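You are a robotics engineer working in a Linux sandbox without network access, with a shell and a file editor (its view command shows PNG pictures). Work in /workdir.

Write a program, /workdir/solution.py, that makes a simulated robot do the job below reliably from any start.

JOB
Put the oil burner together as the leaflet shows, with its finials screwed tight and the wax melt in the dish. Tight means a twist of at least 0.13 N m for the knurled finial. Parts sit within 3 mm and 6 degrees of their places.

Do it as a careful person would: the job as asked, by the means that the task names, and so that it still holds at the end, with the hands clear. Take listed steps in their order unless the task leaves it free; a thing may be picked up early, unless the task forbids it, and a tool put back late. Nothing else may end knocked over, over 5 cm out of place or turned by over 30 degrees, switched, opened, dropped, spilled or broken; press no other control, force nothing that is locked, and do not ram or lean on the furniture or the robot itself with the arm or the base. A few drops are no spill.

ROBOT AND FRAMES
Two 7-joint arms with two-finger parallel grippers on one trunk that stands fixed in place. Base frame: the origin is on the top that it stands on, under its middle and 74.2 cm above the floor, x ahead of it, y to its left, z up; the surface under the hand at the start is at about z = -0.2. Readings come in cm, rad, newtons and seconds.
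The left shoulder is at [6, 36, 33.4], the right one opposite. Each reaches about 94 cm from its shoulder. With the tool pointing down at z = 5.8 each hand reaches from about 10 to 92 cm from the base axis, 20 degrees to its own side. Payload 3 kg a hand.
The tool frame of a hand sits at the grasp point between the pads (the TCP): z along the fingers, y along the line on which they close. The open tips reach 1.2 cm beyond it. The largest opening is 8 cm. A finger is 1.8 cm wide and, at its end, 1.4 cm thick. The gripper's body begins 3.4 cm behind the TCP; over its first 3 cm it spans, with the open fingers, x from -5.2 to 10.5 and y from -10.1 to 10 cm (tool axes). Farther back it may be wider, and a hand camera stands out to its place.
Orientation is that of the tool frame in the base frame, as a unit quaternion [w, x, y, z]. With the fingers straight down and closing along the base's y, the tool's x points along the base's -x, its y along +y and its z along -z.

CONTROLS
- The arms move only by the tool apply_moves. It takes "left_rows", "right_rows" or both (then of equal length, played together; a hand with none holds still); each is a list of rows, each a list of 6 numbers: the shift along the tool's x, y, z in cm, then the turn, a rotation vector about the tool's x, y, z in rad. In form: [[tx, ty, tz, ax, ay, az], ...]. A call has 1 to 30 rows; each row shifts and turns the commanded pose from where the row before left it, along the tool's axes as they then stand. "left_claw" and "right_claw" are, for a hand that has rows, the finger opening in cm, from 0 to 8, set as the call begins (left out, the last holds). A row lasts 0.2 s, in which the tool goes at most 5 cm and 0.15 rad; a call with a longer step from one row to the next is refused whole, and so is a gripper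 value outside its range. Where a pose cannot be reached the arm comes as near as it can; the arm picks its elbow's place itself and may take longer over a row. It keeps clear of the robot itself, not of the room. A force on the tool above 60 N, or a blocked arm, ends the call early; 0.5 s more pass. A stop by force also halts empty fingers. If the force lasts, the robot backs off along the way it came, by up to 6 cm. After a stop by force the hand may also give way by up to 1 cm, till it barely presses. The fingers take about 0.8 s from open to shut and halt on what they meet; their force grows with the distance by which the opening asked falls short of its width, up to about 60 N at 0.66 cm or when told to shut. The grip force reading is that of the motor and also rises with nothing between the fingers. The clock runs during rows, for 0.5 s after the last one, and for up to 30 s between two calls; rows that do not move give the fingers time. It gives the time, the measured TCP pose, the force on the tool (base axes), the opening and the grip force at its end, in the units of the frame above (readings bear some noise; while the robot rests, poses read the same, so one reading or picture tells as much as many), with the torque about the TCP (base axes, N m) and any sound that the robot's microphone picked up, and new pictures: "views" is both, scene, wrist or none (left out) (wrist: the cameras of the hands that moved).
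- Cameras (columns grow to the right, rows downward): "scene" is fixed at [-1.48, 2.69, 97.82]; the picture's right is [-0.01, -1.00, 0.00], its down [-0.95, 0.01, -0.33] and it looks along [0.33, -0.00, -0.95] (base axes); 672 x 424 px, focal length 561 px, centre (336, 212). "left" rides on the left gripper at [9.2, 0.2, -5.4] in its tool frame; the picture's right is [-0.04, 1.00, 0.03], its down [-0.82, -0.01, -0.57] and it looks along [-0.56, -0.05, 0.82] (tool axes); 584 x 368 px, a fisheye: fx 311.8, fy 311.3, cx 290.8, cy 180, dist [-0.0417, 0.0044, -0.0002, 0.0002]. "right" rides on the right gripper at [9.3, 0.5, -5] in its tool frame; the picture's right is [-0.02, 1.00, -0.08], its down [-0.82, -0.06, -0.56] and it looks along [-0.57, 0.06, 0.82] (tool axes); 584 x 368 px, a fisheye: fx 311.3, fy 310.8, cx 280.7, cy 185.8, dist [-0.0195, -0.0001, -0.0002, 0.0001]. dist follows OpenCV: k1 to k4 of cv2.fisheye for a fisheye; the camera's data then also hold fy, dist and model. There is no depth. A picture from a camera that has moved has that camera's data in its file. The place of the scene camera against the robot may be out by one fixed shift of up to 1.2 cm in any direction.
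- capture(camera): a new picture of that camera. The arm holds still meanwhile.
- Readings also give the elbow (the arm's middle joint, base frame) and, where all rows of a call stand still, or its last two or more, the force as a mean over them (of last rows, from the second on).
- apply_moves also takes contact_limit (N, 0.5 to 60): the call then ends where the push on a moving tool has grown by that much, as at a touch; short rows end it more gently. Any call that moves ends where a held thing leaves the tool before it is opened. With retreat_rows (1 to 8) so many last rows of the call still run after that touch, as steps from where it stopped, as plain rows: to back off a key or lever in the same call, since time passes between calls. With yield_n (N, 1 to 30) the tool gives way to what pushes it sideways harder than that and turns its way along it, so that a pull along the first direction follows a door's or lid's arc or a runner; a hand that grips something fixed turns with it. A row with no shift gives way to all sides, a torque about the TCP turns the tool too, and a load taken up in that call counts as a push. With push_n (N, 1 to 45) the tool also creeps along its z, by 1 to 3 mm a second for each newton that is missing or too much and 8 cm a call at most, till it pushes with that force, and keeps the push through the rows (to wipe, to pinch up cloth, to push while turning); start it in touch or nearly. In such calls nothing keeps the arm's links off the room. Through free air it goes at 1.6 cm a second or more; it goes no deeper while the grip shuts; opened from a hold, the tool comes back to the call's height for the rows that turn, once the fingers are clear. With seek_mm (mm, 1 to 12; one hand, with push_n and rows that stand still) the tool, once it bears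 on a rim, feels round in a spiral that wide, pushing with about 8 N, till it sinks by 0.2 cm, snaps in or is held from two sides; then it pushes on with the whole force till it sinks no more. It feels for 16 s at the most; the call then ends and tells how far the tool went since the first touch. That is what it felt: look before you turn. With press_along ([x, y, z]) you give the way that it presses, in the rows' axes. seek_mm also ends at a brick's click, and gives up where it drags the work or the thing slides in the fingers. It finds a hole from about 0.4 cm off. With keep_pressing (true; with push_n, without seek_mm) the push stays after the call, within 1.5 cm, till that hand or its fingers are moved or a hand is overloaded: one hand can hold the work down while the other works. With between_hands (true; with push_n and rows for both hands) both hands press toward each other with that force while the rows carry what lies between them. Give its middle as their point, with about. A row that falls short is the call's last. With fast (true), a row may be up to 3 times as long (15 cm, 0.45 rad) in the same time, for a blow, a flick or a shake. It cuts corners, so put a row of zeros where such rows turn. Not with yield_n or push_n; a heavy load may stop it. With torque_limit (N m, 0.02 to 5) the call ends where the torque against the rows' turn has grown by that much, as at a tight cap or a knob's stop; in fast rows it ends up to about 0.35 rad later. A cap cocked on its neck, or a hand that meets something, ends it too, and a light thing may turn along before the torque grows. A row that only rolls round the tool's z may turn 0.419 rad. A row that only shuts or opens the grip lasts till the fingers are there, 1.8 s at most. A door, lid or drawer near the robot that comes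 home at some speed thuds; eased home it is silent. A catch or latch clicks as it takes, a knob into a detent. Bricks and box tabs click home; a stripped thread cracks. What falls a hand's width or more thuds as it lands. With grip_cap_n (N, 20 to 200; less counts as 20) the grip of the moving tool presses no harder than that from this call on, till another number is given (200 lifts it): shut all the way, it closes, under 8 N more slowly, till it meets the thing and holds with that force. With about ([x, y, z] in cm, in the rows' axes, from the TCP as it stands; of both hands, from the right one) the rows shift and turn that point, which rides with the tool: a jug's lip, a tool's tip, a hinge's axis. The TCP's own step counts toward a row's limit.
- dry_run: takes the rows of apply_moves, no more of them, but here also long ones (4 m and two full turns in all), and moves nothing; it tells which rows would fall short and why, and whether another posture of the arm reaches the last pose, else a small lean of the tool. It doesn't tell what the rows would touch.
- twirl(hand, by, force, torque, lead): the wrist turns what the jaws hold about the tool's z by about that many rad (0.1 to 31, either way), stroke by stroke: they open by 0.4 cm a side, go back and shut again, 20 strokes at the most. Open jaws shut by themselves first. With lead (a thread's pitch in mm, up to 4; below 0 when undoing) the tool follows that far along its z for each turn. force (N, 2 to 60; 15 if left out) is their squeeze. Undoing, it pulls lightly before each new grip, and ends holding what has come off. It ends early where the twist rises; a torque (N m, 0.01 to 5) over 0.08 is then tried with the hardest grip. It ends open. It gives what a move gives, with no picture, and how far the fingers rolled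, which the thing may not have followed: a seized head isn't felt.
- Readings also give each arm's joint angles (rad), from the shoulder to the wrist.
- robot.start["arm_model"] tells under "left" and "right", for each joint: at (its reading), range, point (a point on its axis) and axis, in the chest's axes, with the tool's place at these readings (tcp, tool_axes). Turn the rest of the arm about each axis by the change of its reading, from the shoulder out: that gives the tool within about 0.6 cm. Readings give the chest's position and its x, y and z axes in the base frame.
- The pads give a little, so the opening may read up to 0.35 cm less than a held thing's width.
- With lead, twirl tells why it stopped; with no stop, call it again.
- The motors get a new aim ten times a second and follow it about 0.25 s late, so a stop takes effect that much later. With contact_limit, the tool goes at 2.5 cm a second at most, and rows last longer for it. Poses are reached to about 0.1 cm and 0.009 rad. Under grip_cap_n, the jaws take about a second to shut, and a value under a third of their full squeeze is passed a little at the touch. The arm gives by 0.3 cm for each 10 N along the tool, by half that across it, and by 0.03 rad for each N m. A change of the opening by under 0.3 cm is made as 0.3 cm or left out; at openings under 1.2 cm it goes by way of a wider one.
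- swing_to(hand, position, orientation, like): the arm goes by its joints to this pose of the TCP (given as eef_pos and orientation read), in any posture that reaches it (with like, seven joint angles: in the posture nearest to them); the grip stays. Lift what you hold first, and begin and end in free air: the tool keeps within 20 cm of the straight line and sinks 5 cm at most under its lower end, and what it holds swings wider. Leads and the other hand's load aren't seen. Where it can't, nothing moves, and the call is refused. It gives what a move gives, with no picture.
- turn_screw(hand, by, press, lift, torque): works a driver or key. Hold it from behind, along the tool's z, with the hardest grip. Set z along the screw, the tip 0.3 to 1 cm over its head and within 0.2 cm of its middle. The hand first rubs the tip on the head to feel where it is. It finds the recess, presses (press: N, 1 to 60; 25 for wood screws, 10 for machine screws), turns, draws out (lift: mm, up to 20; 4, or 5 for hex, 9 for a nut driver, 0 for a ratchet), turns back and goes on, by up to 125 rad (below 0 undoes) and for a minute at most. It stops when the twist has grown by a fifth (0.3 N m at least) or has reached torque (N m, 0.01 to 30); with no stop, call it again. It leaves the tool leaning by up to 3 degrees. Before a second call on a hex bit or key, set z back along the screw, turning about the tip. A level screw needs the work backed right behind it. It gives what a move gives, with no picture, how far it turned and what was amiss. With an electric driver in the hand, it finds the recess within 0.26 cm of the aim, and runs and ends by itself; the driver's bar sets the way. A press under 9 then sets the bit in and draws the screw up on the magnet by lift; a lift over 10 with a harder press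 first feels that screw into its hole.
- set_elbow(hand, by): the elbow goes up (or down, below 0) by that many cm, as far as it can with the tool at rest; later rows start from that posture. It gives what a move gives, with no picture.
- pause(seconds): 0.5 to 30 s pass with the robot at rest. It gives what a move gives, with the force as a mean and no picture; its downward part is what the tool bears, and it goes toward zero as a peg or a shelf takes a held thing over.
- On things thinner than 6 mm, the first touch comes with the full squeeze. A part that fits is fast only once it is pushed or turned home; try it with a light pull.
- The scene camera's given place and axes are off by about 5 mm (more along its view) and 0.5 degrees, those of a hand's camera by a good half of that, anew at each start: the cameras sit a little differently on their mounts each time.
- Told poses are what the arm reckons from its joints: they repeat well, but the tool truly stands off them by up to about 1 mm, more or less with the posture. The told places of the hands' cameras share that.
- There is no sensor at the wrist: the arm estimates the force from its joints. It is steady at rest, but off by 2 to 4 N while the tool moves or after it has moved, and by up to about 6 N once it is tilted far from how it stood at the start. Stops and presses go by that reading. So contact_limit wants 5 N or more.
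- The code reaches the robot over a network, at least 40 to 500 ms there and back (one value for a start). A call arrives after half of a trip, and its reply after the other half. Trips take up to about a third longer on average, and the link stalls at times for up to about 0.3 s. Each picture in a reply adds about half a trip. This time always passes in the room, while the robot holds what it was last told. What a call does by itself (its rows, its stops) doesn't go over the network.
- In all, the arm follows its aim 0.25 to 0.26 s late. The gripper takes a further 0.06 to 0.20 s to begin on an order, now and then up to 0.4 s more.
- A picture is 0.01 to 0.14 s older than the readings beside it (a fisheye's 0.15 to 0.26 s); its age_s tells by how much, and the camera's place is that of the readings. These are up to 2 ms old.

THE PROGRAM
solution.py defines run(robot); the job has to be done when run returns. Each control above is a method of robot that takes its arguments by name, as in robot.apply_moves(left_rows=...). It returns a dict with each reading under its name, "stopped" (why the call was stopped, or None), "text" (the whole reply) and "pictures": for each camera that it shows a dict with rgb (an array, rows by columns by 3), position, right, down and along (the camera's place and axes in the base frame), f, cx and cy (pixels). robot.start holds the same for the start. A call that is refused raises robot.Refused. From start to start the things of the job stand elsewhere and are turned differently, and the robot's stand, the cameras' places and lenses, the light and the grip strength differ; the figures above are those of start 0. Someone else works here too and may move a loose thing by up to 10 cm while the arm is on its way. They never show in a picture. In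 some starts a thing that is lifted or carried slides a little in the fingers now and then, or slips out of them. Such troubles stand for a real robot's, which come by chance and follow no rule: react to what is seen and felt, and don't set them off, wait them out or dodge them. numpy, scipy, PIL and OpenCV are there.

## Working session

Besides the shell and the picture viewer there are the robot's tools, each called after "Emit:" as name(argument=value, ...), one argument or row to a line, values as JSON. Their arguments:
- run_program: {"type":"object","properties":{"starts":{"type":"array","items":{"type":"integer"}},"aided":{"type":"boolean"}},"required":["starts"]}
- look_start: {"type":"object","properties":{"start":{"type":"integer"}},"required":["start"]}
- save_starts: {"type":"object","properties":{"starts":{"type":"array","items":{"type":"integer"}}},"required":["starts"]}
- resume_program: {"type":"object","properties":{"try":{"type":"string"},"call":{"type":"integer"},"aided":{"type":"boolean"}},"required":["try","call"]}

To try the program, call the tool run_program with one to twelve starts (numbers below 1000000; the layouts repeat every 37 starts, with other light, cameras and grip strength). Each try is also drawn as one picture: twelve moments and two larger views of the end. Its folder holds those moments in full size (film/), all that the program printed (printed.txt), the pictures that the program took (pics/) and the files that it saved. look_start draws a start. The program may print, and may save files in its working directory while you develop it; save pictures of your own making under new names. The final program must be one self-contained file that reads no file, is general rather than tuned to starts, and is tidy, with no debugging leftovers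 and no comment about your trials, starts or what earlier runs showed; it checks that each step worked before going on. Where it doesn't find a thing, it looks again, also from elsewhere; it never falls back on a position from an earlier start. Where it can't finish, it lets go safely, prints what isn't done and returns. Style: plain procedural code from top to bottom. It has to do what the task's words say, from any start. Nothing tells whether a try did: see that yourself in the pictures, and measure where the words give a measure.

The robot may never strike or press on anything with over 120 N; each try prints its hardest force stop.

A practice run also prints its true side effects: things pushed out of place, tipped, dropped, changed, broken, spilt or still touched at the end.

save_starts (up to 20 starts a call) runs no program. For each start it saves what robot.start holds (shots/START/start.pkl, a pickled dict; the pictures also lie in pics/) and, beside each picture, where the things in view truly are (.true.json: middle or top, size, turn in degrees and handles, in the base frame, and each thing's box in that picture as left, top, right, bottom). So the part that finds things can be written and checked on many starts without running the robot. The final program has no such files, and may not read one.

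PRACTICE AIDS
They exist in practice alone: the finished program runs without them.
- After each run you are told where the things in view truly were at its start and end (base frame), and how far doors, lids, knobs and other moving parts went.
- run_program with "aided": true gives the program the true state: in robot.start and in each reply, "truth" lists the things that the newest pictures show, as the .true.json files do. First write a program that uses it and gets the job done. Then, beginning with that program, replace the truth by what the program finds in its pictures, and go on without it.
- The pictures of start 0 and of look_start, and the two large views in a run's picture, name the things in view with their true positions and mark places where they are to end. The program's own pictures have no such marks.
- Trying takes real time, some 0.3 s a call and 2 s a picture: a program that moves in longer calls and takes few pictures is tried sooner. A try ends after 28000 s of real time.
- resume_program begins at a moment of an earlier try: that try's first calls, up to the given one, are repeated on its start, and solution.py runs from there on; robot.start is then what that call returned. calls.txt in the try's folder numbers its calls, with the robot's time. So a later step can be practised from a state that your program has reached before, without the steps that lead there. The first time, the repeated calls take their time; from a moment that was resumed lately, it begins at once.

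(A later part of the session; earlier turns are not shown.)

```bash
cd /workdir; ls; wc -l src/*; cat src/a_head.py src/b_geom.py src/c_view.py
```

```text
dev
pics
runs
shots
solution.py
src
start0
v
   68 src/a_head.py
   57 src/b_geom.py
   68 src/c_view.py
  195 src/d_fit.py
  157 src/e_find.py
  139 src/f_room.py
   60 src/g_arm.py
  139 src/h_move.py
  115 src/i_plan.py
  418 src/j_task.py
 1416 total
"""Put the oil burner together with the right arm and its hand camera.

Lengths are in cm and, unless a name says otherwise, in the base frame.
A part's own frame sits in the middle of its foot, with z along its axis.
"""
from types import SimpleNamespace as Record

import cv2
import numpy as np
from scipy import ndimage
from scipy.optimize import least_squares
from scipy.spatial.transform import Rotation

X, Y, Z = np.eye(3)

# Nominal sizes; the common scale of the kit is measured on its base.
BOARD_HALF, BOARD_THICK, BOARD_AHEAD = np.array([12.5, 29.8]), 0.85, 3.37
PLATE_HALF, PLATE_THICK = 6.0, 1.5
GALLERY_RADIUS, GALLERY_HEIGHT, GALLERY_WIRE = 2.77, 0.35, 0.2
ROD_CIRCLE, ROD_RADIUS, ROD_HEIGHT = 4.53, 0.27, 8.56
LUG_RADIUS, HOLE_RADIUS, RAIL_HEIGHT = 1.06, 0.385, 1.0
LEAFLET_HALF, LEAFLET_HEIGHT, LEAFLET_LEAN = 21.0, 26.5, np.radians(27)

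# The hand in the tool frame: palm, back block, camera, camera stalk and flange.
PAD_TIP = 1.2
HAND_BODY = [[(-1.85, -10.1, -10), (1.85, 10.1, -3.4)], [(-5.3, -1.8, -10), (-1.8, 1.8, -5.6)],
             [(7, -2.4, -11), (10.8, 2.6, -6)], [(0, -1.6, -12), (9, 1.6, -9.2)], [(-5, -5, -17), (5, 5, -10)]]
BOX_POINTS = np.array([(x, y, z) for x in (-1, 1) for y in (-1, 0, 1) for z in (-1, 1)])
GRIP_FORCE = 25
HOVER = 6.5

# A part's body is a cylinder of this radius from low to high; top and bore are the radii of its upper rim.
# The pads take it at the height hold. Its colour lies about hue, from the saturation vivid on.
FIELDS = "radius top bore low high height hold hue vivid count".split()
KINDS = {name: Record(**dict(zip(FIELDS, values))) for name, values in {
    "cup":       (2.10, 2.09, 1.89, 0.95, 1.70, 1.70, 1.40, -70, 0.50, 1),
    "tea light": (1.78, 1.77, 0.00, 0.00, 1.60, 1.60, 1.50, 14, 0.22, 1),
    "shield":    (2.53, 2.53, 2.27, 0.00, 5.30, 5.30, 4.10, None, 0.20, 1),
    "column":    (0.74, 0.77, 0.32, 0.00, 7.20, 7.20, 5.70, -42, 0.30, 3),
    "ring":      (3.62, 3.62, 2.38, 0.00, 0.40, 0.40, 0.05, -72, 0.45, 1),
    "finial":    (0.98, 0.88, 0.00, 0.00, 1.20, 2.13, 0.90, -70, 0.55, 3),
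    "dish":      (2.78, 2.77, 2.47, 0.85, 2.03, 2.03, 1.60, 172, 0.25, 1),
    "melt":      (1.51, 1.39, 0.00, 0.00, 1.77, 1.77, 1.55, 61, 0.35, 1),
}.items()}

# Pitches of the hand, in degrees, with which each part can be set on its seat. Between the rods the hand
# has to lean a little toward the camera's side.
PITCHES = {"cup": [-10], "tea light": [-10], "shield": [-10], "column": [-20, -10, 0, 10, 20], "ring": [0],
           "finial": [-20, -10, 0, 10, 20], "dish": [-10, 0], "melt": [-10, 0, 10]}

# The leaflet's steps: the part, its rod (None in the middle), and the heights over the plate at which its
# foot first meets something and at which it is home.
STEPS = ([("cup", None, 0.55, 0.0), ("tea light", None, 1.7, 1.1), ("shield", None, 2.7, 0.0)]
         + [("column", rod, ROD_HEIGHT, 0.0) for rod in range(3)] + [("ring", None, ROD_HEIGHT, 7.2)]
         + [("finial", rod, ROD_HEIGHT, 7.6) for rod in range(3)]
         + [("dish", None, 7.6, 6.95), ("melt", None, 9.0, 8.1)])
THREAD = 0.5  # how far a finial runs down its rod
TIGHT = 0.27  # N m, with a margin over what the job asks for

SURE = 0.42  # the rating from which a sighting counts
TABLE_AREA = (3, -56), (60, 50)
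LEFT_PARK = (35.0, 62.0, 48.0)
SURVEYS = [[(47, -10, 0), (47, -38, 0), (27, -38, 0), (27, -10, 0), (27, 20, 0), (47, 20, 0)],
           [(36, 26, 60), (18, 8, 120), (20, -16, 150), (34, -34, -60), (44, -24, -20), (42, 4, 20)]]


class Setback(Exception):
    """A step went wrong and has to be taken up afresh."""


# ---------------------------------------------------------------- geometry

def unit(v):
    return v / np.maximum(np.linalg.norm(v, axis=-1, keepdims=True), 1e-9)


def flat(v):
    """Horizontal length."""
    return np.hypot(v[..., 0], v[..., 1])


def turn(vector):
    return Rotation.from_rotvec(vector).as_matrix()


def turn_of(matrix):
    return Rotation.from_matrix(matrix).as_rotvec()


def spin(axis, angle):
    return turn(np.multiply.outer(angle, axis))


def heading(angle):
    return np.stack([np.cos(angle), np.sin(angle), np.zeros_like(angle)], -1)


def around(count):
    return heading(np.arange(count) * 2 * np.pi / count)


def grid(*axes):
    return np.stack(np.meshgrid(*axes, indexing="ij"), -1).astype(float)


def down(yaw, pitch=0.0):
    """Tool axes with the fingers down; a positive pitch (degrees) raises the camera."""
    return spin(Z, np.radians(yaw)) @ np.diag([-1.0, 1.0, -1.0]) @ spin(Y, np.radians(pitch))


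def tilt(axes):
    """Degrees by which the z axis leans."""
    return np.degrees(np.arccos(np.clip(axes[2, 2], -1, 1)))


def changed(record, **fields):
    return Record(**{**vars(record), **fields})


def to_world(thing, points):
    return thing.p + thing.scale * np.asarray(points) @ thing.R.T


def to_local(thing, points):
    return (points - thing.p) @ thing.R / thing.scale


# ---------------------------------------------------------------- pictures

def make_view(picture, p, R, gap):
    """A picture with the pose of the tool, and the camera's told place on the tool."""
    rgb = picture["rgb"].astype(np.float32)
    light = np.log(cv2.GaussianBlur(rgb, (0, 0), 0.8) + 6)
    axes = np.array([picture["right"], picture["down"], picture["along"]], float)
    return Record(tone=np.sqrt(rgb), tint=light[..., [0, 2]] - light[..., [1]], p=p, R=R, gap=gap,
                  told_eye=(np.array(picture["position"]) - p) @ R, told_axes=axes @ R,
                  focal=np.array([picture["f"], picture["fy"]]), dist=picture["dist"],
                  centre=np.array([picture["cx"], picture["cy"]]))


def aimed(view, mount):
    """The view with its camera put right by the mount's shift and turn."""
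    return changed(view, eye=view.p + view.R @ (view.told_eye + mount[:3]),
                   axes=view.told_axes @ turn(mount[3:]).T @ view.R.T)


def masked(view):
    """The view with a mask of the pixels that the hand and the lens rim leave open."""
    clear = np.ones(view.tone.shape[:2], np.float32)
    for side in (-1, 1):
        for profile in ([(0, 1.2), (1.5, 1.2), (1.5, -0.6), (0, -0.6)],
                        [(0.8, -0.6), (1.5, 0), (2.7, -2.2), (2.7, -4), (1, -4)]):
            corners = np.array([(x, side * (view.gap / 2 + y), z) for y, z in profile for x in (-1, 1)])
            hull = cv2.convexHull(pixels(view, view.p + corners @ view.R.T).astype(np.int32))
            cv2.fillConvexPoly(clear, hull, 0)
    rows, columns = np.indices(clear.shape)
    clear[np.hypot(columns - view.centre[0], rows - view.centre[1]) > 1.02 * view.focal[0]] = 0
    return changed(view, clear=cv2.erode(clear, np.ones((9, 9)), borderValue=0))


def pixels(view, points):
    v = (points - view.eye) @ view.axes.T
    radius = np.maximum(flat(v), 1e-9)
    angle = np.arctan2(radius, v[..., 2])
    bent = angle * np.polyval(np.r_[view.dist[::-1], 1], np.minimum(angle, 1.3) ** 2)
    return view.centre + view.focal * v[..., :2] * (bent / radius)[..., None]


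def sample(image, spots):
    """The image's values at these pixel positions, zero outside it."""
    count = spots.size // 2
    table = np.zeros((count // 1024 + 1, 1024, 2), np.float32)
    table.reshape(-1, 2)[:count] = spots.reshape(-1, 2)
    values = cv2.remap(image, table, None, cv2.INTER_LINEAR)
    return values.reshape(table.size // 2, -1)[:count].reshape(spots.shape[:-1] + image.shape[2:])


def mean_over_views(views, images, points):
    """The mean of what the views show at these points, and how many of them see each."""
    total, count = 0.0, 0.0
    for view, image in zip(views, images):
        spots = pixels(view, points)
        seen = sample(view.clear, spots)
        total, count = total + (sample(image, spots).T * seen.T).T, count + seen
    return (total.T / np.maximum(count, 1).T).T, count


def median_tint(views, points):
    tints = []
    for view in views:
        spots = pixels(view, points)
        tints.append(sample(view.tint, spots)[sample(view.clear, spots) > 0.5])
    return np.median(np.concatenate(tints), axis=0)
```

```bash
cd /workdir; cat src/d_fit.py src/e_find.py
```

```text
# ---------------------------------------------------------------- fitting outlines

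def circle(centre, radius, spokes):
    """Edge points, each a row of its place and its direction."""
    return np.hstack([centre + radius * spokes, np.cross(Z, spokes)])


def flanks(centre, radius, heights, eye):
    """The two edges of an upright cylinder as seen from the eye."""
    toward = eye - centre
    half = np.arccos(min(radius / flat(toward), 1))
    sides = heading(np.arctan2(toward[1], toward[0]) + np.array([half, -half]))
    return np.array([np.r_[centre + radius * side + h * Z, way * Z]
                     for side, way in zip(sides, (1, -1)) for h in heights])


def base_outline(base, eye):
    edges = [[np.r_[PLATE_HALF * side + t * np.cross(Z, side), np.cross(Z, side)]
              for side in around(4) for t in np.linspace(-3.2, 3.2, 14)]]
    if base.bare:
        wire = circle(GALLERY_HEIGHT * Z, GALLERY_RADIUS, around(40))
        across = np.hstack([GALLERY_WIRE * unit(np.cross(wire[:, 3:], wire[:, :3] - eye)), np.zeros((40, 3))])
        edges += [wire + across, wire - across]
        edges += [flanks(ROD_CIRCLE * spoke, ROD_RADIUS, np.linspace(0.5, 8.2, 16), eye) for spoke in around(3)]
    return np.vstack(edges)


def rim(centre, radius, thickness, spokes, eye, hole=False):
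    """The edge of a flat piece: the lower one where its wall shows, else the upper one."""
    edges = circle(centre, radius, spokes)
    shows = (((eye - edges[:, :3]) * spokes).sum(1) > 0) != hole
    edges[:, 2] += thickness * ~shows
    edges[:, 3:] *= -1 if hole else 1
    return edges


def ring_outline(ring, eye):
    edges = [rim(0, ring.bore, ring.height, around(36), eye, hole=True)]
    for angle in np.radians([0, 120, 240]):
        lug = ROD_CIRCLE * heading(angle)
        edges += [rim(0, ring.radius, ring.height, heading(angle + np.linspace(0.35, 1.75, 12)), eye),
                  rim(lug, LUG_RADIUS, ring.height, heading(angle + np.linspace(-2, 2, 12)), eye),
                  rim(lug, HOLE_RADIUS, ring.height, around(6), eye, hole=True)]
    return np.vstack(edges)


def round_outline(part, eye):
    spokes = around(int(16 + 10 * part.radius))
    near = spokes @ eye > part.radius
    glass = part.name == "shield"
    edges = [circle(part.low * Z, part.radius, spokes[near | (eye[2] < part.low) | glass])]
    if near.any():
        heights = np.arange(part.low + 0.15, part.high - 0.1, 0.3)
        edges.append(flanks(np.zeros(3), part.radius, heights, eye))
    if part.name == "finial":
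        middle = (part.height - part.top) * Z
        sight = unit(eye - middle)
        side = unit(np.cross(sight, Z + 1e-6 * X))
        outward = spokes @ [side, np.cross(sight, side), sight]
        dome = np.hstack([middle + part.top * outward, np.cross(sight, outward)])
        edges.append(dome[outward[:, 2] > 0])
    else:
        edges.append(circle(part.high * Z, part.top, spokes[near | (eye[2] > part.high) | glass]))
        if part.bore and eye[2] > part.high:
            edges.append(circle(part.high * Z, part.bore, spokes[::2]))
    return np.vstack(edges)


def make_part(name, p, R, scale):
    return changed(KINDS[name], name=name, p=p, R=R, scale=scale,
                   outline=ring_outline if name == "ring" else round_outline)


def trace(view, thing):
    """The thing's edge points in its own frame, their pixels, and the normals there."""
    edges = thing.outline(thing, to_local(thing, view.eye))
    spots = pixels(view, to_world(thing, edges[:, :3]))
    along = unit(pixels(view, to_world(thing, edges[:, :3] + 0.01 * edges[:, 3:])) - spots)
    return edges[:, :3], spots, along[:, ::-1] * [-1, 1]


def strips(spots, normals, steps):
    """For each spot a strip of pixels, four wide, at these steps along its normal."""
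    return (spots[:, None, None] + steps[:, None, None] * normals[:, None, None]
            + np.arange(-1.5, 2)[:, None] * (normals[:, ::-1] * [-1, 1])[:, None, None])


def nearest_edges(view, spots, normals, reach):
    """How far along its normal each spot lies from a sharp edge, and the weight of that edge."""
    steps = np.arange(-reach - 1, reach + 1.01, 0.25)
    profiles = sample(view.tone, strips(spots, normals, steps)).mean(2)
    slope = 4 * np.linalg.norm(ndimage.gaussian_filter1d(profiles, 2.5, axis=1, order=1), axis=2)
    before, here, after = slope[:, :-2], slope[:, 1:-1], slope[:, 2:]
    merit = (here >= before) * (here > after) * np.sqrt(here) * np.exp(-0.85 * (steps[1:-1] / reach) ** 2)
    best = np.arange(len(spots)), merit.argmax(1)
    between = (before - after)[best] / (2 * (before - 2 * here + after)[best] - 1e-9)
    weight = np.minimum(here[best] / 0.4, 1) * (merit[best] > 0) * sample(view.clear, spots)
    return steps[1:-1][best[1]] + 0.25 * np.clip(between, -1, 1), weight


def nudged(thing, by):
    return changed(thing, p=thing.p + by[:3], R=turn(by[3:6]) @ thing.R, scale=thing.scale + by[6])


def fit_edges(views, thing, spread, reaches, mount=None):
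    """Draw the thing's outline onto the edges in the views.

    spread says how free its shift, turn and scale are, then the camera's mount if one is given.
    Gives the thing and the mount.
    """
    spread = np.array(spread, float)
    free = np.flatnonzero(spread)

    def state(values):
        by = np.zeros(13)
        by[free] = values * spread[free]
        if mount is None:
            return nudged(thing, by), None, views
        return nudged(thing, by), mount + by[7:], [aimed(view, mount + by[7:]) for view in views]

    def across(values, traces):
        moved, _, seen_from = state(values)
        return np.concatenate([((pixels(view, to_world(moved, points)) - spots) * normals).sum(1)
                               for view, (points, spots, normals) in zip(seen_from, traces)])

    values = np.zeros(len(free))
    for reach in reaches:
        moved, _, seen_from = state(values)
        traces = [trace(view, moved) for view in seen_from]
        offset, weight = np.hstack([nearest_edges(view, spots, normals, reach)
                                    for view, (_, spots, normals) in zip(views, traces)])
        slopes = np.stack([across(values + 0.001 * axis, traces) / 0.001 for axis in np.eye(len(free))], 1)
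        step = np.zeros(len(free))
        for tolerance in np.geomspace(reach / 2, max(0.4, reach / 6), 6):
            trust = weight ** 2 / (1 + ((offset - slopes @ step) / tolerance) ** 2) / 4
            step = np.linalg.solve(slopes.T * trust @ slopes + np.eye(len(free)), slopes.T @ (trust * offset) - values)
        values = values + step
    return state(values)[:2]


def edge_share(views, thing):
    """The share of the thing's visible outline that lies along edges, however faint."""
    hits, seen = 0.0, 1e-9
    for view in views:
        _, spots, normals = trace(view, thing)
        offset, _ = nearest_edges(view, spots, normals, 3)
        patches = sample(view.tone, strips(spots + offset[:, None] * normals, normals, np.arange(-1.5, 2)))
        across, along = [((patches.mean(axis).transpose(0, 2, 1) @ [-1, -1, 1, 1]) ** 2).sum(1) for axis in (2, 1)]
        clear = sample(view.clear, spots)
        hits += (clear * np.exp(-0.3 * offset ** 2) * (across - along) / (across + along + 0.2)).sum()
        seen += clear.sum()
    return hits / seen


# ---------------------------------------------------------------- board and base

def find_board(views, white):
    """A first guess of the burner's base from the green board that it sits on, or None."""
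    points = grid(np.arange(5, 60, 0.4), np.arange(-55, 58, 0.4), 0.4)[:, :, 0]
    greens = [(((view.tint - white).sum(2) < -0.15) & (view.tint[..., 0] - white[0] < -0.07)).astype(np.float32)
              for view in views]
    green = ndimage.gaussian_filter(mean_over_views(views, greens, points)[0], 2)
    window = grid(np.arange(-85, 86), np.arange(-85, 86)) * 0.4
    best, base = 0.5, None
    for R in spin(Z, np.radians(np.arange(-25, 25.1, 0.5))):
        shape = (np.abs(window @ R[:2, :2]) < BOARD_HALF - 0.5).all(2)
        cover = cv2.filter2D(green, -1, shape / shape.sum(), borderType=cv2.BORDER_CONSTANT)
        if cover.max() > best:
            best, middle = cover.max(), points.reshape(-1, 3)[cover.argmax()]
            base = Record(p=middle + R @ [-BOARD_AHEAD, 0, PLATE_THICK], R=R, scale=1.0,
                          outline=base_outline, bare=True)
    return base


def calibrate(views, base):
    """Fit the bare base and the camera's true mount together, starting from the brass gallery."""
    shifts = grid(np.arange(-2.5, 2.5, 0.1), np.arange(-2.5, 2.5, 0.1), GALLERY_HEIGHT).reshape(-1, 3)
    sightings = []
    for view in views:
        spots = [pixels(view, base.p + shifts[:, None] + (GALLERY_RADIUS + out) * around(24)) for out in (0, -0.7, 0.7)]
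        on, inside, outside = [sample(view.tint[..., 0] - view.tint[..., 1], ring) for ring in spots]
        score = (np.clip(on - np.maximum(inside, outside), -0.3, 0.3) * sample(view.clear, spots[0])).mean(1)
        if score.max() > 0.1:
            sightings.append((view, pixels(view, base.p + shifts[score.argmax()])))

    def misses(values):
        centre = base.p + values[:3] + GALLERY_HEIGHT * Z
        return np.concatenate([pixels(aimed(view, values[3:]), centre) - spot for view, spot in sightings]
                              + [values / np.repeat([2, 0.4, 0.01], 3)])

    values = least_squares(misses, np.zeros(9), loss="soft_l1").x
    spread = [0.5, 0.5, 0.5, 0, 0, 0.03, 0.03] + [0.3] * 3 + [0.01] * 3
    return fit_edges(views, changed(base, p=base.p + values[:3]), spread, (6, 5, 4, 3, 2, 2), values[3:])


# ---------------------------------------------------------------- finding parts

def floor_height(job, points, margin=0.0):
    """The height of the table, the board or the base's plate under these points."""
    local = to_local(job.base, points)[..., :2]
    off_board = (np.abs(local - [BOARD_AHEAD, 0]) > BOARD_HALF + margin).any(-1)
    off_plate = (np.abs(local) > PLATE_HALF + margin).any(-1)
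    return job.base.p[2] - job.base.scale * (PLATE_THICK * off_plate + BOARD_THICK * off_board)


def on_floor(job, points):
    return points * [1, 1, 0] + floor_height(job, points)[..., None] * Z


def middle_of(part):
    return to_world(part, part.height / 2 * Z)


def coloured(job, view, name):
    """The view with a map of how much each pixel looks like this kind of part."""
    kind, tint = KINDS[name], view.tint - job.white
    if kind.hue is None:
        # The glass only warms what lies behind it; across the board's green, table and board read alike.
        warmth = tint @ unit(job.green[::-1] * [-1, 1]) / kind.vivid
        colour = np.clip(warmth, -1, 2.5)
    else:
        off = np.abs((np.degrees(np.arctan2(tint[..., 1], tint[..., 0])) - kind.hue + 180) % 360 - 180)
        colour = np.clip(2 * flat(tint) / kind.vivid - 1, 0, 1) * np.clip((32 - off) / 14, 0, 1)
    colour = colour.astype(np.float32)
    tone = np.dstack([view.tone, 2 * colour]) if kind.hue is None else view.tone
    return changed(view, colour=colour, tone=tone)


def outside_by(part, points):
    """Roughly how far these points lie outside the part's material."""
    local = to_local(part, points)
    sideways = flat(local) - part.radius
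    if part.name == "ring":
        lugs = flat(local[..., None, :] - ROD_CIRCLE * around(3)).min(-1) - LUG_RADIUS
        sideways = np.minimum(np.maximum(sideways, part.bore - flat(local)), lugs)
    return np.maximum(sideways, np.abs(local[..., 2] - part.height / 2) - part.height / 2)


def resting_poses(name, scale, fallen):
    """The ways in which such a part may rest on a floor, with its middle over the origin."""
    kind = KINDS[name]
    if name == "ring":
        foot = (0 if fallen else RAIL_HEIGHT) * Z
        return [make_part(name, foot, R, scale) for R in spin(Z, np.radians(np.arange(0, 120, 10)))]
    if fallen and kind.height > 4:
        return [make_part(name, kind.radius * Z - kind.height / 2 * R[:, 2], R, scale)
                for R in turn(around(24)[:12] * np.pi / 2)]
    return [make_part(name, np.zeros(3), np.eye(3), scale)]


def colour_guesses(job, views, name, corner, far_corner, count, fallen=False):
    """The poses in this area that best match the part's colour, the best first."""
    cell = 0.3
    points = on_floor(job, grid(*[np.arange(a - 7, b + 7, cell) for a, b in zip(corner[:2], far_corner)], 0)[:, :, 0])
    window = grid(np.arange(-23, 24) * cell, np.arange(-23, 24) * cell, 0)[:, :, 0]
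    maps = [view.colour for view in views]
    if name == "shield":
        maps = [np.clip(colour, -0.5, 1) * (cv2.dilate(colour, np.ones((5, 5))) < 2.3) for colour in maps]
    poses, slices, scores = resting_poses(name, job.base.scale, fallen), {}, []
    for pose in poses:
        shares = (0.2, 0.5, 0.8) if pose.height > 4 else (0.55,) if name in ("finial", "melt") else (0.9,)
        heights = {round(to_world(pose, share * pose.height * Z)[2], 2) for share in shares}
        score = 0.0
        for height in heights:
            if height not in slices:
                colour, seen = mean_over_views(views, maps, points + height * Z)
                slices[height] = colour * np.minimum(seen / min(len(views), 2), 1)
            distance = outside_by(pose, window + height * Z)
            inside, halo = distance < 0, (distance > 0.4) & (distance < 1.2)
            if name == "shield":
                inside &= distance > -0.6
            sides = [halo & (window @ side > 0) for side in around(4)]
            score = score + np.array([cv2.filter2D(slices[height], -1, inside / inside.sum() - side / side.sum())
                                      for side in sides])
        scores.append(score.min(0) / len(heights))
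    best, which = np.max(scores, 0), np.argmax(scores, 0)
    peaks = 23 + np.argwhere(((best == ndimage.maximum_filter(best, 9)) & (best > 0.06))[23:-23, 23:-23])
    peaks = sorted(map(tuple, peaks), key=lambda at: -best[at])[:count]
    return [changed(poses[which[at]], p=poses[which[at]].p + points[at]) for at in peaks]


def snap_to_colour(views, part, reach):
    """The part shifted to where its colour best fills its silhouette, with that contrast."""
    span = np.linspace(-reach, reach, 2 * int(reach / 0.15) + 1)
    shifts = grid(span, span, 0).reshape(-1, 3)
    total, seen = np.zeros(len(shifts)), 5.0
    for view in views:
        points, spots, normals = trace(view, part)
        beyond = ((spots - spots[:, None]) * normals[:, None]).sum(2)
        way = 1.0 * (beyond.max(1) < 0.7) - (beyond.min(1) > -0.7)
        outward = 2.5 * (way[:, None] * normals)[way != 0]
        spots = pixels(view, to_world(part, points[way != 0]) + shifts[:, None])
        contrast = np.tanh((sample(view.colour, spots - outward) - sample(view.colour, spots + outward)) / 0.4)
        clear = sample(view.clear, spots)
        total, seen = total + (contrast * clear).sum(1), seen + clear.sum(1)
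    score = total / seen
    return changed(part, p=part.p + shifts[score.argmax()], colour=score.max())


def best_views(views, point, count):
    """The nearest views that show this point."""
    showing = [view for view in views if sample(view.clear, pixels(view, point[None]))[0] > 0.5]
    return sorted(showing, key=lambda view: np.linalg.norm(view.eye - point))[:count]


def turned_about_middle(part, vector):
    middle = middle_of(part)
    return changed(part, p=middle + turn(vector) @ (part.p - middle), R=turn(vector) @ part.R)


def rated(views, part):
    part = changed(snap_to_colour(views, part, 0), edges=edge_share(views, part))
    return changed(part, rating=(part.colour + 2 * part.edges) / 3)


def may_rest(job, part):
    """Whether the part could stay like this: it lies, or there is a step for it to lean on."""
    under = middle_of(part) + (part.radius + 0.5) * around(12)
    on_cleats = np.abs(to_local(job.base, under)[:, :2]).max(1).min() < PLATE_HALF + 1.5
    return tilt(part.R) > 70 or part.name == "ring" or on_cleats or np.ptp(floor_height(job, under)) > 0.1


def refine(job, views, guess, thorough):
    """The part's pose by its edges: as guessed if that fits, else leaning or fallen."""
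    views = best_views(views, middle_of(guess), 4)
    guess = changed(guess, rest=changed(guess, rest=None))
    is_ring = guess.name == "ring"
    level, _ = fit_edges(views, guess, [0.3, 0.3, 0.3 * is_ring, 0, 0, 0.2, 0], (5, 3, 2, 2))
    fits = [rated(views, level)]
    leans = [np.zeros(3)]
    if thorough:
        leans += list(around(6) * min(0.4, 1.2 / guess.height))
        if guess.name in ("finial", "melt"):
            leans += [axis * angle for axis in around(8) for angle in (1.0, 1.6, 2.1)]
    for lean in leans:
        free = snap_to_colour(views, turned_about_middle(level, lean), 0.45)
        free, _ = fit_edges(views, free, [0.5] * 3 + [0.25] * 3 + [0], (7, 5, 3, 2, 2))
        if np.linalg.norm(free.p - level.p) > 0.25 or tilt(level.R.T @ free.R) > 8:
            fits.append(rated(views, free))
    return max(fits, key=lambda fit: fit.rating - (0 if fit is fits[0] else 0.05 if may_rest(job, fit) else 0.22))


def search(job, views, name, corner, far_corner, fallen=False):
    """What looks like this kind of part in this area, the best first."""
    wanted = KINDS[name].count
    guesses = colour_guesses(job, views, name, corner, far_corner, 25 if name == "shield" else wanted + 6, fallen)
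    guesses = [snap_to_colour(best_views(views, middle_of(guess), 5), guess, 1.2) for guess in guesses]
    guesses = sorted(guesses, key=lambda guess: -guess.colour)[:wanted + 3]
    found = [refine(job, views, guess, False) for guess in guesses if guess.colour > 0.2]
    return sorted(found, key=lambda part: -part.rating)
```

```bash
cd /workdir; cat src/f_room.py src/g_arm.py src/h_move.py
```

```text
# ---------------------------------------------------------------- what is in the way

def find_leaflet(job, views):
    """The leaflet's face as a pose: the leaning plane behind the board on which the views agree."""
    prints = []
    for view in views:
        grey = np.log(view.tone.mean(2) + 1)
        detail = cv2.GaussianBlur(grey, (0, 0), 2.5) - cv2.GaussianBlur(grey, (0, 0), 8)
        prints.append(np.clip(detail / 0.05, -1, 1) * view.clear)
    face = grid(0, np.arange(-32, 32.1, 0.8), np.arange(1, 18, 0.8))[0]
    width = int(2 * LEAFLET_HALF / 0.8)
    best, leaflet = 0.0, None
    for swivel in np.radians(np.arange(-9, 9.1, 1.5)):
        R = job.base.R @ spin(Z, swivel) @ spin(Y, LEAFLET_LEAN)
        for behind in np.arange(0, 12, 0.3):
            foot = on_floor(job, to_world(job.base, (BOARD_AHEAD + BOARD_HALF[0] + 0.1 + behind) * X))
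            seen = np.array([sample(image, pixels(view, foot + face @ R.T)) for view, image in zip(views, prints)])
            agreement = (seen.sum(0) ** 2 - 1.3 * (seen ** 2).sum(0)).sum(1)
            score = ndimage.gaussian_filter1d(np.convolve(agreement, np.ones(width), "same"), 3)
            if score.max() > best:
                best, leaflet = score.max(), Record(p=foot + face[score.argmax(), 0, 1] * R[:, 1], R=R, scale=1.0)
    return leaflet


def open_ground(job, view):
    """The pixels that show bare table or board: smooth, of their colours, and joined to the board's surround."""
    tint = cv2.GaussianBlur(view.tint, (0, 0), 1.5) - job.white
    greenness = np.clip(tint @ job.green / (job.green @ job.green), 0, 1)
    grey = cv2.GaussianBlur(view.tone.mean(2), (0, 0), 1)
    smooth = np.hypot(*np.gradient(grey)) < 0.13
    plain = ndimage.binary_erosion(smooth & (flat(tint - greenness[..., None] * job.green) < 0.17), iterations=2)
    labels, _ = ndimage.label(plain)
    seeds = on_floor(job, to_world(job.base, grid(np.arange(-16, 18), np.arange(-36, 37), 0).reshape(-1, 3)))
    spots = np.round(pixels(view, seeds))
    columns, rows = spots[sample(view.clear, spots) > 0.5].astype(int).T
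    ground = (np.bincount(labels[rows, columns], minlength=labels.max() + 1) > 8)[labels] & plain
    return ndimage.binary_dilation(ground, iterations=4).astype(np.float32)


def find_clutter(job, views):
    """The cells over the table in which no view sees through to bare ground, and which of them are filled."""
    ground = on_floor(job, grid(np.arange(9, 70, 1.5), np.arange(-66, 62, 1.5), 0))
    cells = ground + np.arange(0, 30, 1.5)[:, None] * Z
    share, seen = mean_over_views(views, [open_ground(job, view) for view in views], cells)
    filled = np.logical_and.accumulate((share < 0.15) & (seen > 0.5), axis=2)
    filled = ndimage.binary_opening(filled, np.ones((2, 2, 2)))
    off_board = np.abs(to_local(job.base, ground)[..., :2] - [BOARD_AHEAD, 0]) > BOARD_HALF + 3
    filled &= off_board.any(-1) & ((ground[..., 0] > 18) | (np.abs(ground[..., 1]) > 47))
    local = to_local(job.leaflet, ground)
    return cells, filled & ((np.abs(local[..., 1]) > LEAFLET_HALF + 3) | (local[..., 0] < -8))


def balls(centres, radius):
    centres = np.reshape(centres, (-1, 3))
    return np.c_[centres, np.full(len(centres), radius)]


def clutter_balls(cells, filled, parts):
    """A generous skin round whatever stands on the table besides the parts."""
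    for part in parts:
        filled = filled & (flat(cells - middle_of(part)) > part.radius + 2)
    filled = filled | (filled[..., :1] & (cells[..., 2] < 10))
    filled = ndimage.binary_dilation(filled) & (cells[..., 2] < 29)
    return balls(cells[filled & ~ndimage.binary_erosion(filled, border_value=1)], 1.2)


def leaflet_balls(leaflet):
    length = LEAFLET_HEIGHT / np.cos(LEAFLET_LEAN)
    face = to_world(leaflet, grid(0, np.linspace(-1.1, 1.1, 34) * LEAFLET_HALF, np.linspace(0, length, 22))[0])
    under_sides = [np.linspace(edge * [1, 1, 0], edge, 12) for edge in face[[0, -1]]]
    return np.vstack([balls(face, 0.4), balls(under_sides, 0.4)])


def robot_balls(job):
    """The camera post, the feet of both arms and the parked left arm."""
    _, _, joints, axes = forward(job.arms["left"], job.now["left_joint angles"])
    found = [balls([(0, 0, 2), (0, 0, 6)], 5.5), balls([(1, 0, 10), (5.5, 0, 10)], 4.3),
             balls(grid(-1, 0, np.arange(14, 70, 3)), 3.5),
             balls(joints[0, 1] + np.outer([-7, 0, 7], axes[0, 1]), 6),
             balls([np.linspace(joints[0, a], joints[0, a + 2], 8) for a in (1, 3)], 7)]
    for arm in job.arms.values():
        foot = arm.point[0] * [1, 1, 0]
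        found += [balls(foot + grid(0, 0, np.arange(4, 30, 3)), 6.3), balls(foot, 7.5),
                  balls(foot + grid([-4, 0], [-6, 6], 1), 4)]
    return np.vstack(found)


def part_balls(part):
    spokes = around(int(6 + 6 * part.radius))
    heights = np.linspace(part.low, part.high, int(2.5 + part.high - part.low))
    points = [part.radius * spokes + height * Z for height in heights] + [[part.height * Z]]
    if part.name == "ring":
        points += [ROD_CIRCLE * lug + LUG_RADIUS * around(8) + part.high * Z for lug in around(3)]
    return balls(to_world(part, np.vstack(points)), 0.0)


def obstacles(job, near, reach, but=None):
    """All that is known to be in the way near this point, as rows of centre and radius."""
    rods = ROD_CIRCLE * around(3)[:, None] + np.linspace(0, ROD_HEIGHT - 0.1, 18)[:, None] * Z
    found = np.vstack([job.room, balls(to_world(job.base, rods), ROD_RADIUS)]
                      + [part_balls(part) for part in job.loose + job.fitted if part is not but])
    return found[flat(found[:, :3] - near) - found[:, 3] < reach]


def hand_boxes(gap):
    """Lowest and highest corners, in the tool frame, of boxes round the hand; the two pads come first."""
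    boxes = []
    for x, inner, outer, back, front in ((0.9, 0, 1.45, -0.55, PAD_TIP), (1, 0.9, 2.1, -1.5, -0.3),
                                         (1.05, 1.05, 2.65, -3.4, -1.5)):
        boxes += [[(-x, gap / 2 + inner, back), (x, gap / 2 + outer, front)],
                  [(-x, -gap / 2 - outer, back), (x, -gap / 2 - inner, front)]]
    return np.array(boxes + HAND_BODY)


def clearance(job, near, p, R, gap, held=None):
    """The least distance of the hand, and of what it holds, from these balls and from the floor."""
    boxes = hand_boxes(gap)
    if held is not None:
        load = part_balls(changed(held, low=0.0))[:, :3]
        boxes = np.concatenate([boxes, [[load.min(0), load.max(0)]]])
    middles, halves = boxes.mean(1), (boxes[:, 1] - boxes[:, 0]) / 2
    near = near[np.linalg.norm(near[:, :3] - p + 7 * R[:, 2], axis=1) - near[:, 3] < 17]
    beyond = np.abs(((near[:, :3] - p) @ R)[:, None] - middles) - halves
    distance = np.linalg.norm(np.maximum(beyond, 0), axis=2) + np.minimum(beyond.max(2), 0) - near[:, 3:]
    corners = p + (middles[:, None] + halves[:, None] * BOX_POINTS) @ R.T
    above = (corners[..., 2] - floor_height(job, corners, 0.3)).min(1)
    fingers = above[:6].min() if above[:6].min() < 0 else np.inf
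    return min(distance.min(initial=np.inf), above[6:].min(), fingers)


def arm_clearance(job, near, joints):
    """The least distance of the right wrist and forearm from these balls."""
    points = forward(job.arms["right"], joints)[2]
    centres = np.concatenate([points[:, 6], np.linspace(points[:, 5], points[:, 3], 6)[:3].reshape(-1, 3)])
    near = near[(near[:, 2] > 8) & (flat(near[:, :3] - points[0, 0]) > 1)]
    distance = np.linalg.norm(centres[:, None] - near[:, :3], axis=2) - near[:, 3]
    return min(distance.min(initial=np.inf), centres[:, 2].min() - 1) - 6.5


# ---------------------------------------------------------------- the arm's joints

def load_arm(start, hand):
    model, chest = start["arm_model"][hand], np.array(start["chest position"])
    return Record(at=np.array(model["at"]), range=np.array(model["range"]), axis=unit(np.array(model["axis"])),
                  point=np.array(model["point"]) + chest, tcp=np.array(model["tcp"]) + chest,
                  R=turn(turn_of(np.transpose(model["tool_axes"]))))


def forward(arm, joints):
    """For rows of joint angles: the tool's places and axes, and the joints' places and axes."""
    joints = np.atleast_2d(joints)
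    R, shift = np.tile(np.eye(3), (len(joints), 1, 1)), np.zeros(3)
    points, axes = [], []
    for point, axis, angles in zip(arm.point, arm.axis, (joints - arm.at).T):
        points.append(R @ point + shift)
        axes.append(R @ axis)
        R = R @ spin(axis, angles)
        shift = points[-1] - R @ point
    return R @ arm.tcp + shift, R @ arm.R, np.stack(points, 1), np.stack(axes, 1)


def angle_about(axis, u, v):
    return np.arctan2(np.cross(u, v) @ axis, (u * v).sum(-1) - (u @ axis) * (v @ axis))


def two_turns(first, second, u, v, branch):
    """The angles about two crossing axes that take u to v, and where such angles exist."""
    cosine, normal = first @ second, np.cross(first, second)
    a = (v @ first - cosine * (u @ second)) / (1 - cosine ** 2)
    b = (u @ second - cosine * (v @ first)) / (1 - cosine ** 2)
    rest = ((u * u).sum(-1) - a * a - b * b - 2 * a * b * cosine) / (normal @ normal)
    between = np.outer(a, first) + np.outer(b, second) + np.outer(branch * np.sqrt(np.abs(rest)), normal)
    return angle_about(first, between, v), angle_about(second, u, between), rest >= 0


def posture(arm, p, R):
    """Joint angles for this tool pose with the elbow up and room in every joint, or None."""
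    axis, (shoulder, elbow, wrist) = arm.axis, arm.point[[0, 3, 5]]
    d7, branch1, branch5 = grid(np.linspace(*arm.range[6], 120) - arm.at[6], [1, -1], [1, -1]).reshape(-1, 3).T
    R7 = R @ arm.R.T
    R6 = R7 @ spin(axis[6], -d7)
    reach = p + R7 @ (arm.point[6] - arm.tcp) + R6 @ (wrist - arm.point[6]) - shoulder
    upper, lower = np.linalg.norm(shoulder - elbow), np.linalg.norm(wrist - elbow)
    cosine = (upper ** 2 + lower ** 2 - (reach ** 2).sum(1)) / (2 * upper * lower)
    d4 = angle_about(axis[3], wrist - elbow, shoulder - elbow) % (2 * np.pi) - np.arccos(np.clip(cosine, -1, 1))
    R4 = spin(axis[3], d4)
    d5, d6, wrist_ok = two_turns(axis[4], axis[5], -np.einsum("nji,nj->ni", R6, reach),
                                 (shoulder - elbow) @ R4 + elbow - wrist, branch5)
    R3 = R6 @ (R4 @ spin(axis[4], d5) @ spin(axis[5], d6)).transpose(0, 2, 1)
    d1, d2, shoulder_ok = two_turns(axis[0], axis[1], axis[2][None], R3 @ axis[2], branch1)
    d3 = angle_about(axis[2], axis[3], (spin(axis[0], d1) @ spin(axis[1], d2)).transpose(0, 2, 1) @ R3 @ axis[3])
    middle = arm.range.mean(1)
    joints = (np.stack([d1, d2, d3, d4, d5, d6, d7], 1) + arm.at - middle + np.pi) % (2 * np.pi) - np.pi + middle
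    room = np.minimum(joints - arm.range[:, 0], arm.range[:, 1] - joints) - [0.2, 0.1, 0.2, 0.08, 0.2, 0.1, 0.25]
    joints = joints[(np.abs(cosine) < 1) & wrist_ok & shoulder_ok & (room > 0).all(1)
                    & (np.abs(joints[:, 2]) < 0.6) & (np.abs(joints[:, 4]) < 1.3) & (joints[:, 5] > 0.15)]
    return joints[np.argmin(4 * joints[:, 2] ** 2 + joints[:, 4] ** 2)] if len(joints) else None


# ---------------------------------------------------------------- moving

def pose(job, hand="right"):
    w, x, y, z = job.now[hand + "_orientation"]
    return np.array(job.now[hand + "_eef_pos"], float), Rotation.from_quat([x, y, z, w]).as_matrix()


def noted(job, reply):
    job.now = {**job.now, **reply}
    return reply


def play(job, rows, hand="right", **options):
    """Run the rows; gives why they were stopped, or None."""
    for first in range(0, len(rows), 30):
        batch = np.array(rows[first:first + 30], float).tolist()
        stopped = noted(job, job.robot.apply_moves(**{hand + "_rows": batch}, **options))["stopped"]
        if job.held is not None and ("left the tool" in str(stopped) or not holds(job, job.held)):
            name, job.held = job.held.name, None
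            raise Setback(f"the {name} slipped out of the fingers")
        if stopped:
            return stopped
    return None


def holds(job, part):
    return -0.6 < job.now["right_finger_gap"] - 2 * part.radius * part.scale < 0.3


def set_gap(job, gap, force=GRIP_FORCE):
    play(job, [np.zeros(6)], right_claw=float(min(gap, 8)), grip_cap_n=force)


def rows_between(p, R, end_p, end_R, stride=4.5, swing=0.14):
    vector = turn_of(R.T @ end_R)
    count = int(max(np.linalg.norm(end_p - p) / stride, np.linalg.norm(vector) / swing)) + 1
    return [np.r_[(end_p - p) @ R @ turn(vector * i / count), vector] / count for i in range(count)]


def slide(job, p, R, stride=2.0, **options):
    """Move the tool along a straight line; gives why it was stopped, or None."""
    return play(job, rows_between(*pose(job), p, R, stride), **options)


def miss(job, p, R):
    """How far the tool is from this pose, a turn counted as it shows 5 cm from the grasp point."""
    now_p, now_R = pose(job)
    return max(np.linalg.norm(now_p - p), 5 * np.linalg.norm(turn_of(now_R.T @ R)))


def settle(job, p, R, stride=2.0, **options):
    """Go to a pose close by, as exactly as the joints allow."""
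    for _ in range(5):
        if slide(job, p, R, stride, **options):
            raise Setback("the hand met something on its way")
        if miss(job, p, R) < 0.04:
            break
    if miss(job, p, R) > 0.2:
        raise Setback("the arm did not reach its pose")


def sweep(arm, joints, end_joints):
    """Joint angles and tool poses, a row apart, on the straight way through joint space."""
    path = np.linspace(joints, end_joints, 200)
    places, axes = forward(arm, path)[:2]
    turns = np.linalg.norm(turn_of(axes[:-1].transpose(0, 2, 1) @ axes[1:]), axis=1)
    effort = np.cumsum(np.maximum(np.linalg.norm(np.diff(places, axis=0), axis=1) / 4, turns / 0.12))
    marks = np.linspace(0, effort[-1], int(effort[-1]) + 2)[1:-1]
    return [(path[i], places[i], axes[i]) for i in np.searchsorted(effort, marks) + 1]


def path_through(job, stops, hand="right"):
    """The way through these poses, or None if one of them is out of reach."""
    arm, joints, path = job.arms[hand], job.now[hand + "_joint angles"], []
    for p, R in stops:
        end_joints = posture(arm, p, R)
        if end_joints is None:
            return None
        path += sweep(arm, joints, end_joints) + [(end_joints, p, R)]
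        joints = end_joints
    return path


def follow(job, path, hand="right"):
    poses = [pose(job, hand)] + [(p, R) for _, p, R in path]
    if play(job, [row for a, b in zip(poses, poses[1:]) for row in rows_between(*a, *b)], hand):
        raise Setback("the arm was stopped on its way")


def raised(job, p, R, height):
    """The pose drawn back up to this height, and out from the shoulder to where the arm reaches it."""
    arm = job.arms["right"]
    back = unit(Z - R[:, 2])
    p = p + back * max(height - p[2], 0) / back[2]
    outward = unit((p - arm.point[0]) * [1, 1, 0])
    return next((p + out * outward for out in range(0, 22, 3) if posture(arm, p + out * outward, R) is not None), p), R


def clear_path(job, p, R):
    """The lowest way to this pose that keeps clear of everything known."""
    here, gap = pose(job), job.now["right_finger_gap"]
    near = obstacles(job, (here[0] + p) / 2, flat(here[0] - p) / 2 + 35)
    ends = min(clearance(job, near, *here, gap, job.held), clearance(job, near, p, R, gap, job.held),
               arm_clearance(job, near, job.now["right_joint angles"]))
    best, most = None, min(0.5, ends - 0.5)
    for height in (0, 16, 21, 27, 35, 42):
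        stops = [raised(job, *end, height) for end in (here, (p, R)) if end[0][2] < height - 1]
        path = path_through(job, stops + [(p, R)])
        if path is None:
            continue
        room = min([clearance(job, near, *step[1:], gap, job.held) for step in path]
                   + [arm_clearance(job, near, [step[0] for step in path])])
        if room > most + (0 if best is None else 0.3):
            best, most = path, room
        if best is not None and most > min(2.5, ends - 0.3):
            break
    if best is None:
        raise Setback("there is no clear way for the arm")
    return best


def travel(job, p, R):
    path = clear_path(job, p, R)
    follow(job, path)
    if miss(job, p, R) > 0.8:
        x, y, z, w = Rotation.from_matrix(R).as_quat().tolist()
        noted(job, job.robot.swing_to(hand="right", position=p.tolist(), orientation=[w, x, y, z],
                                      like=path[-1][0].tolist()))
    if miss(job, p, R) > 0.8:
        raise Setback("the arm did not reach its pose")


def look(job):
    """A picture from the hand camera, taken at rest."""
    play(job, [np.zeros(6)], views="wrist")
    view = make_view(job.now["pictures"]["right"], *pose(job), job.now["right_finger_gap"])
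    return masked(aimed(view, job.mount))
```

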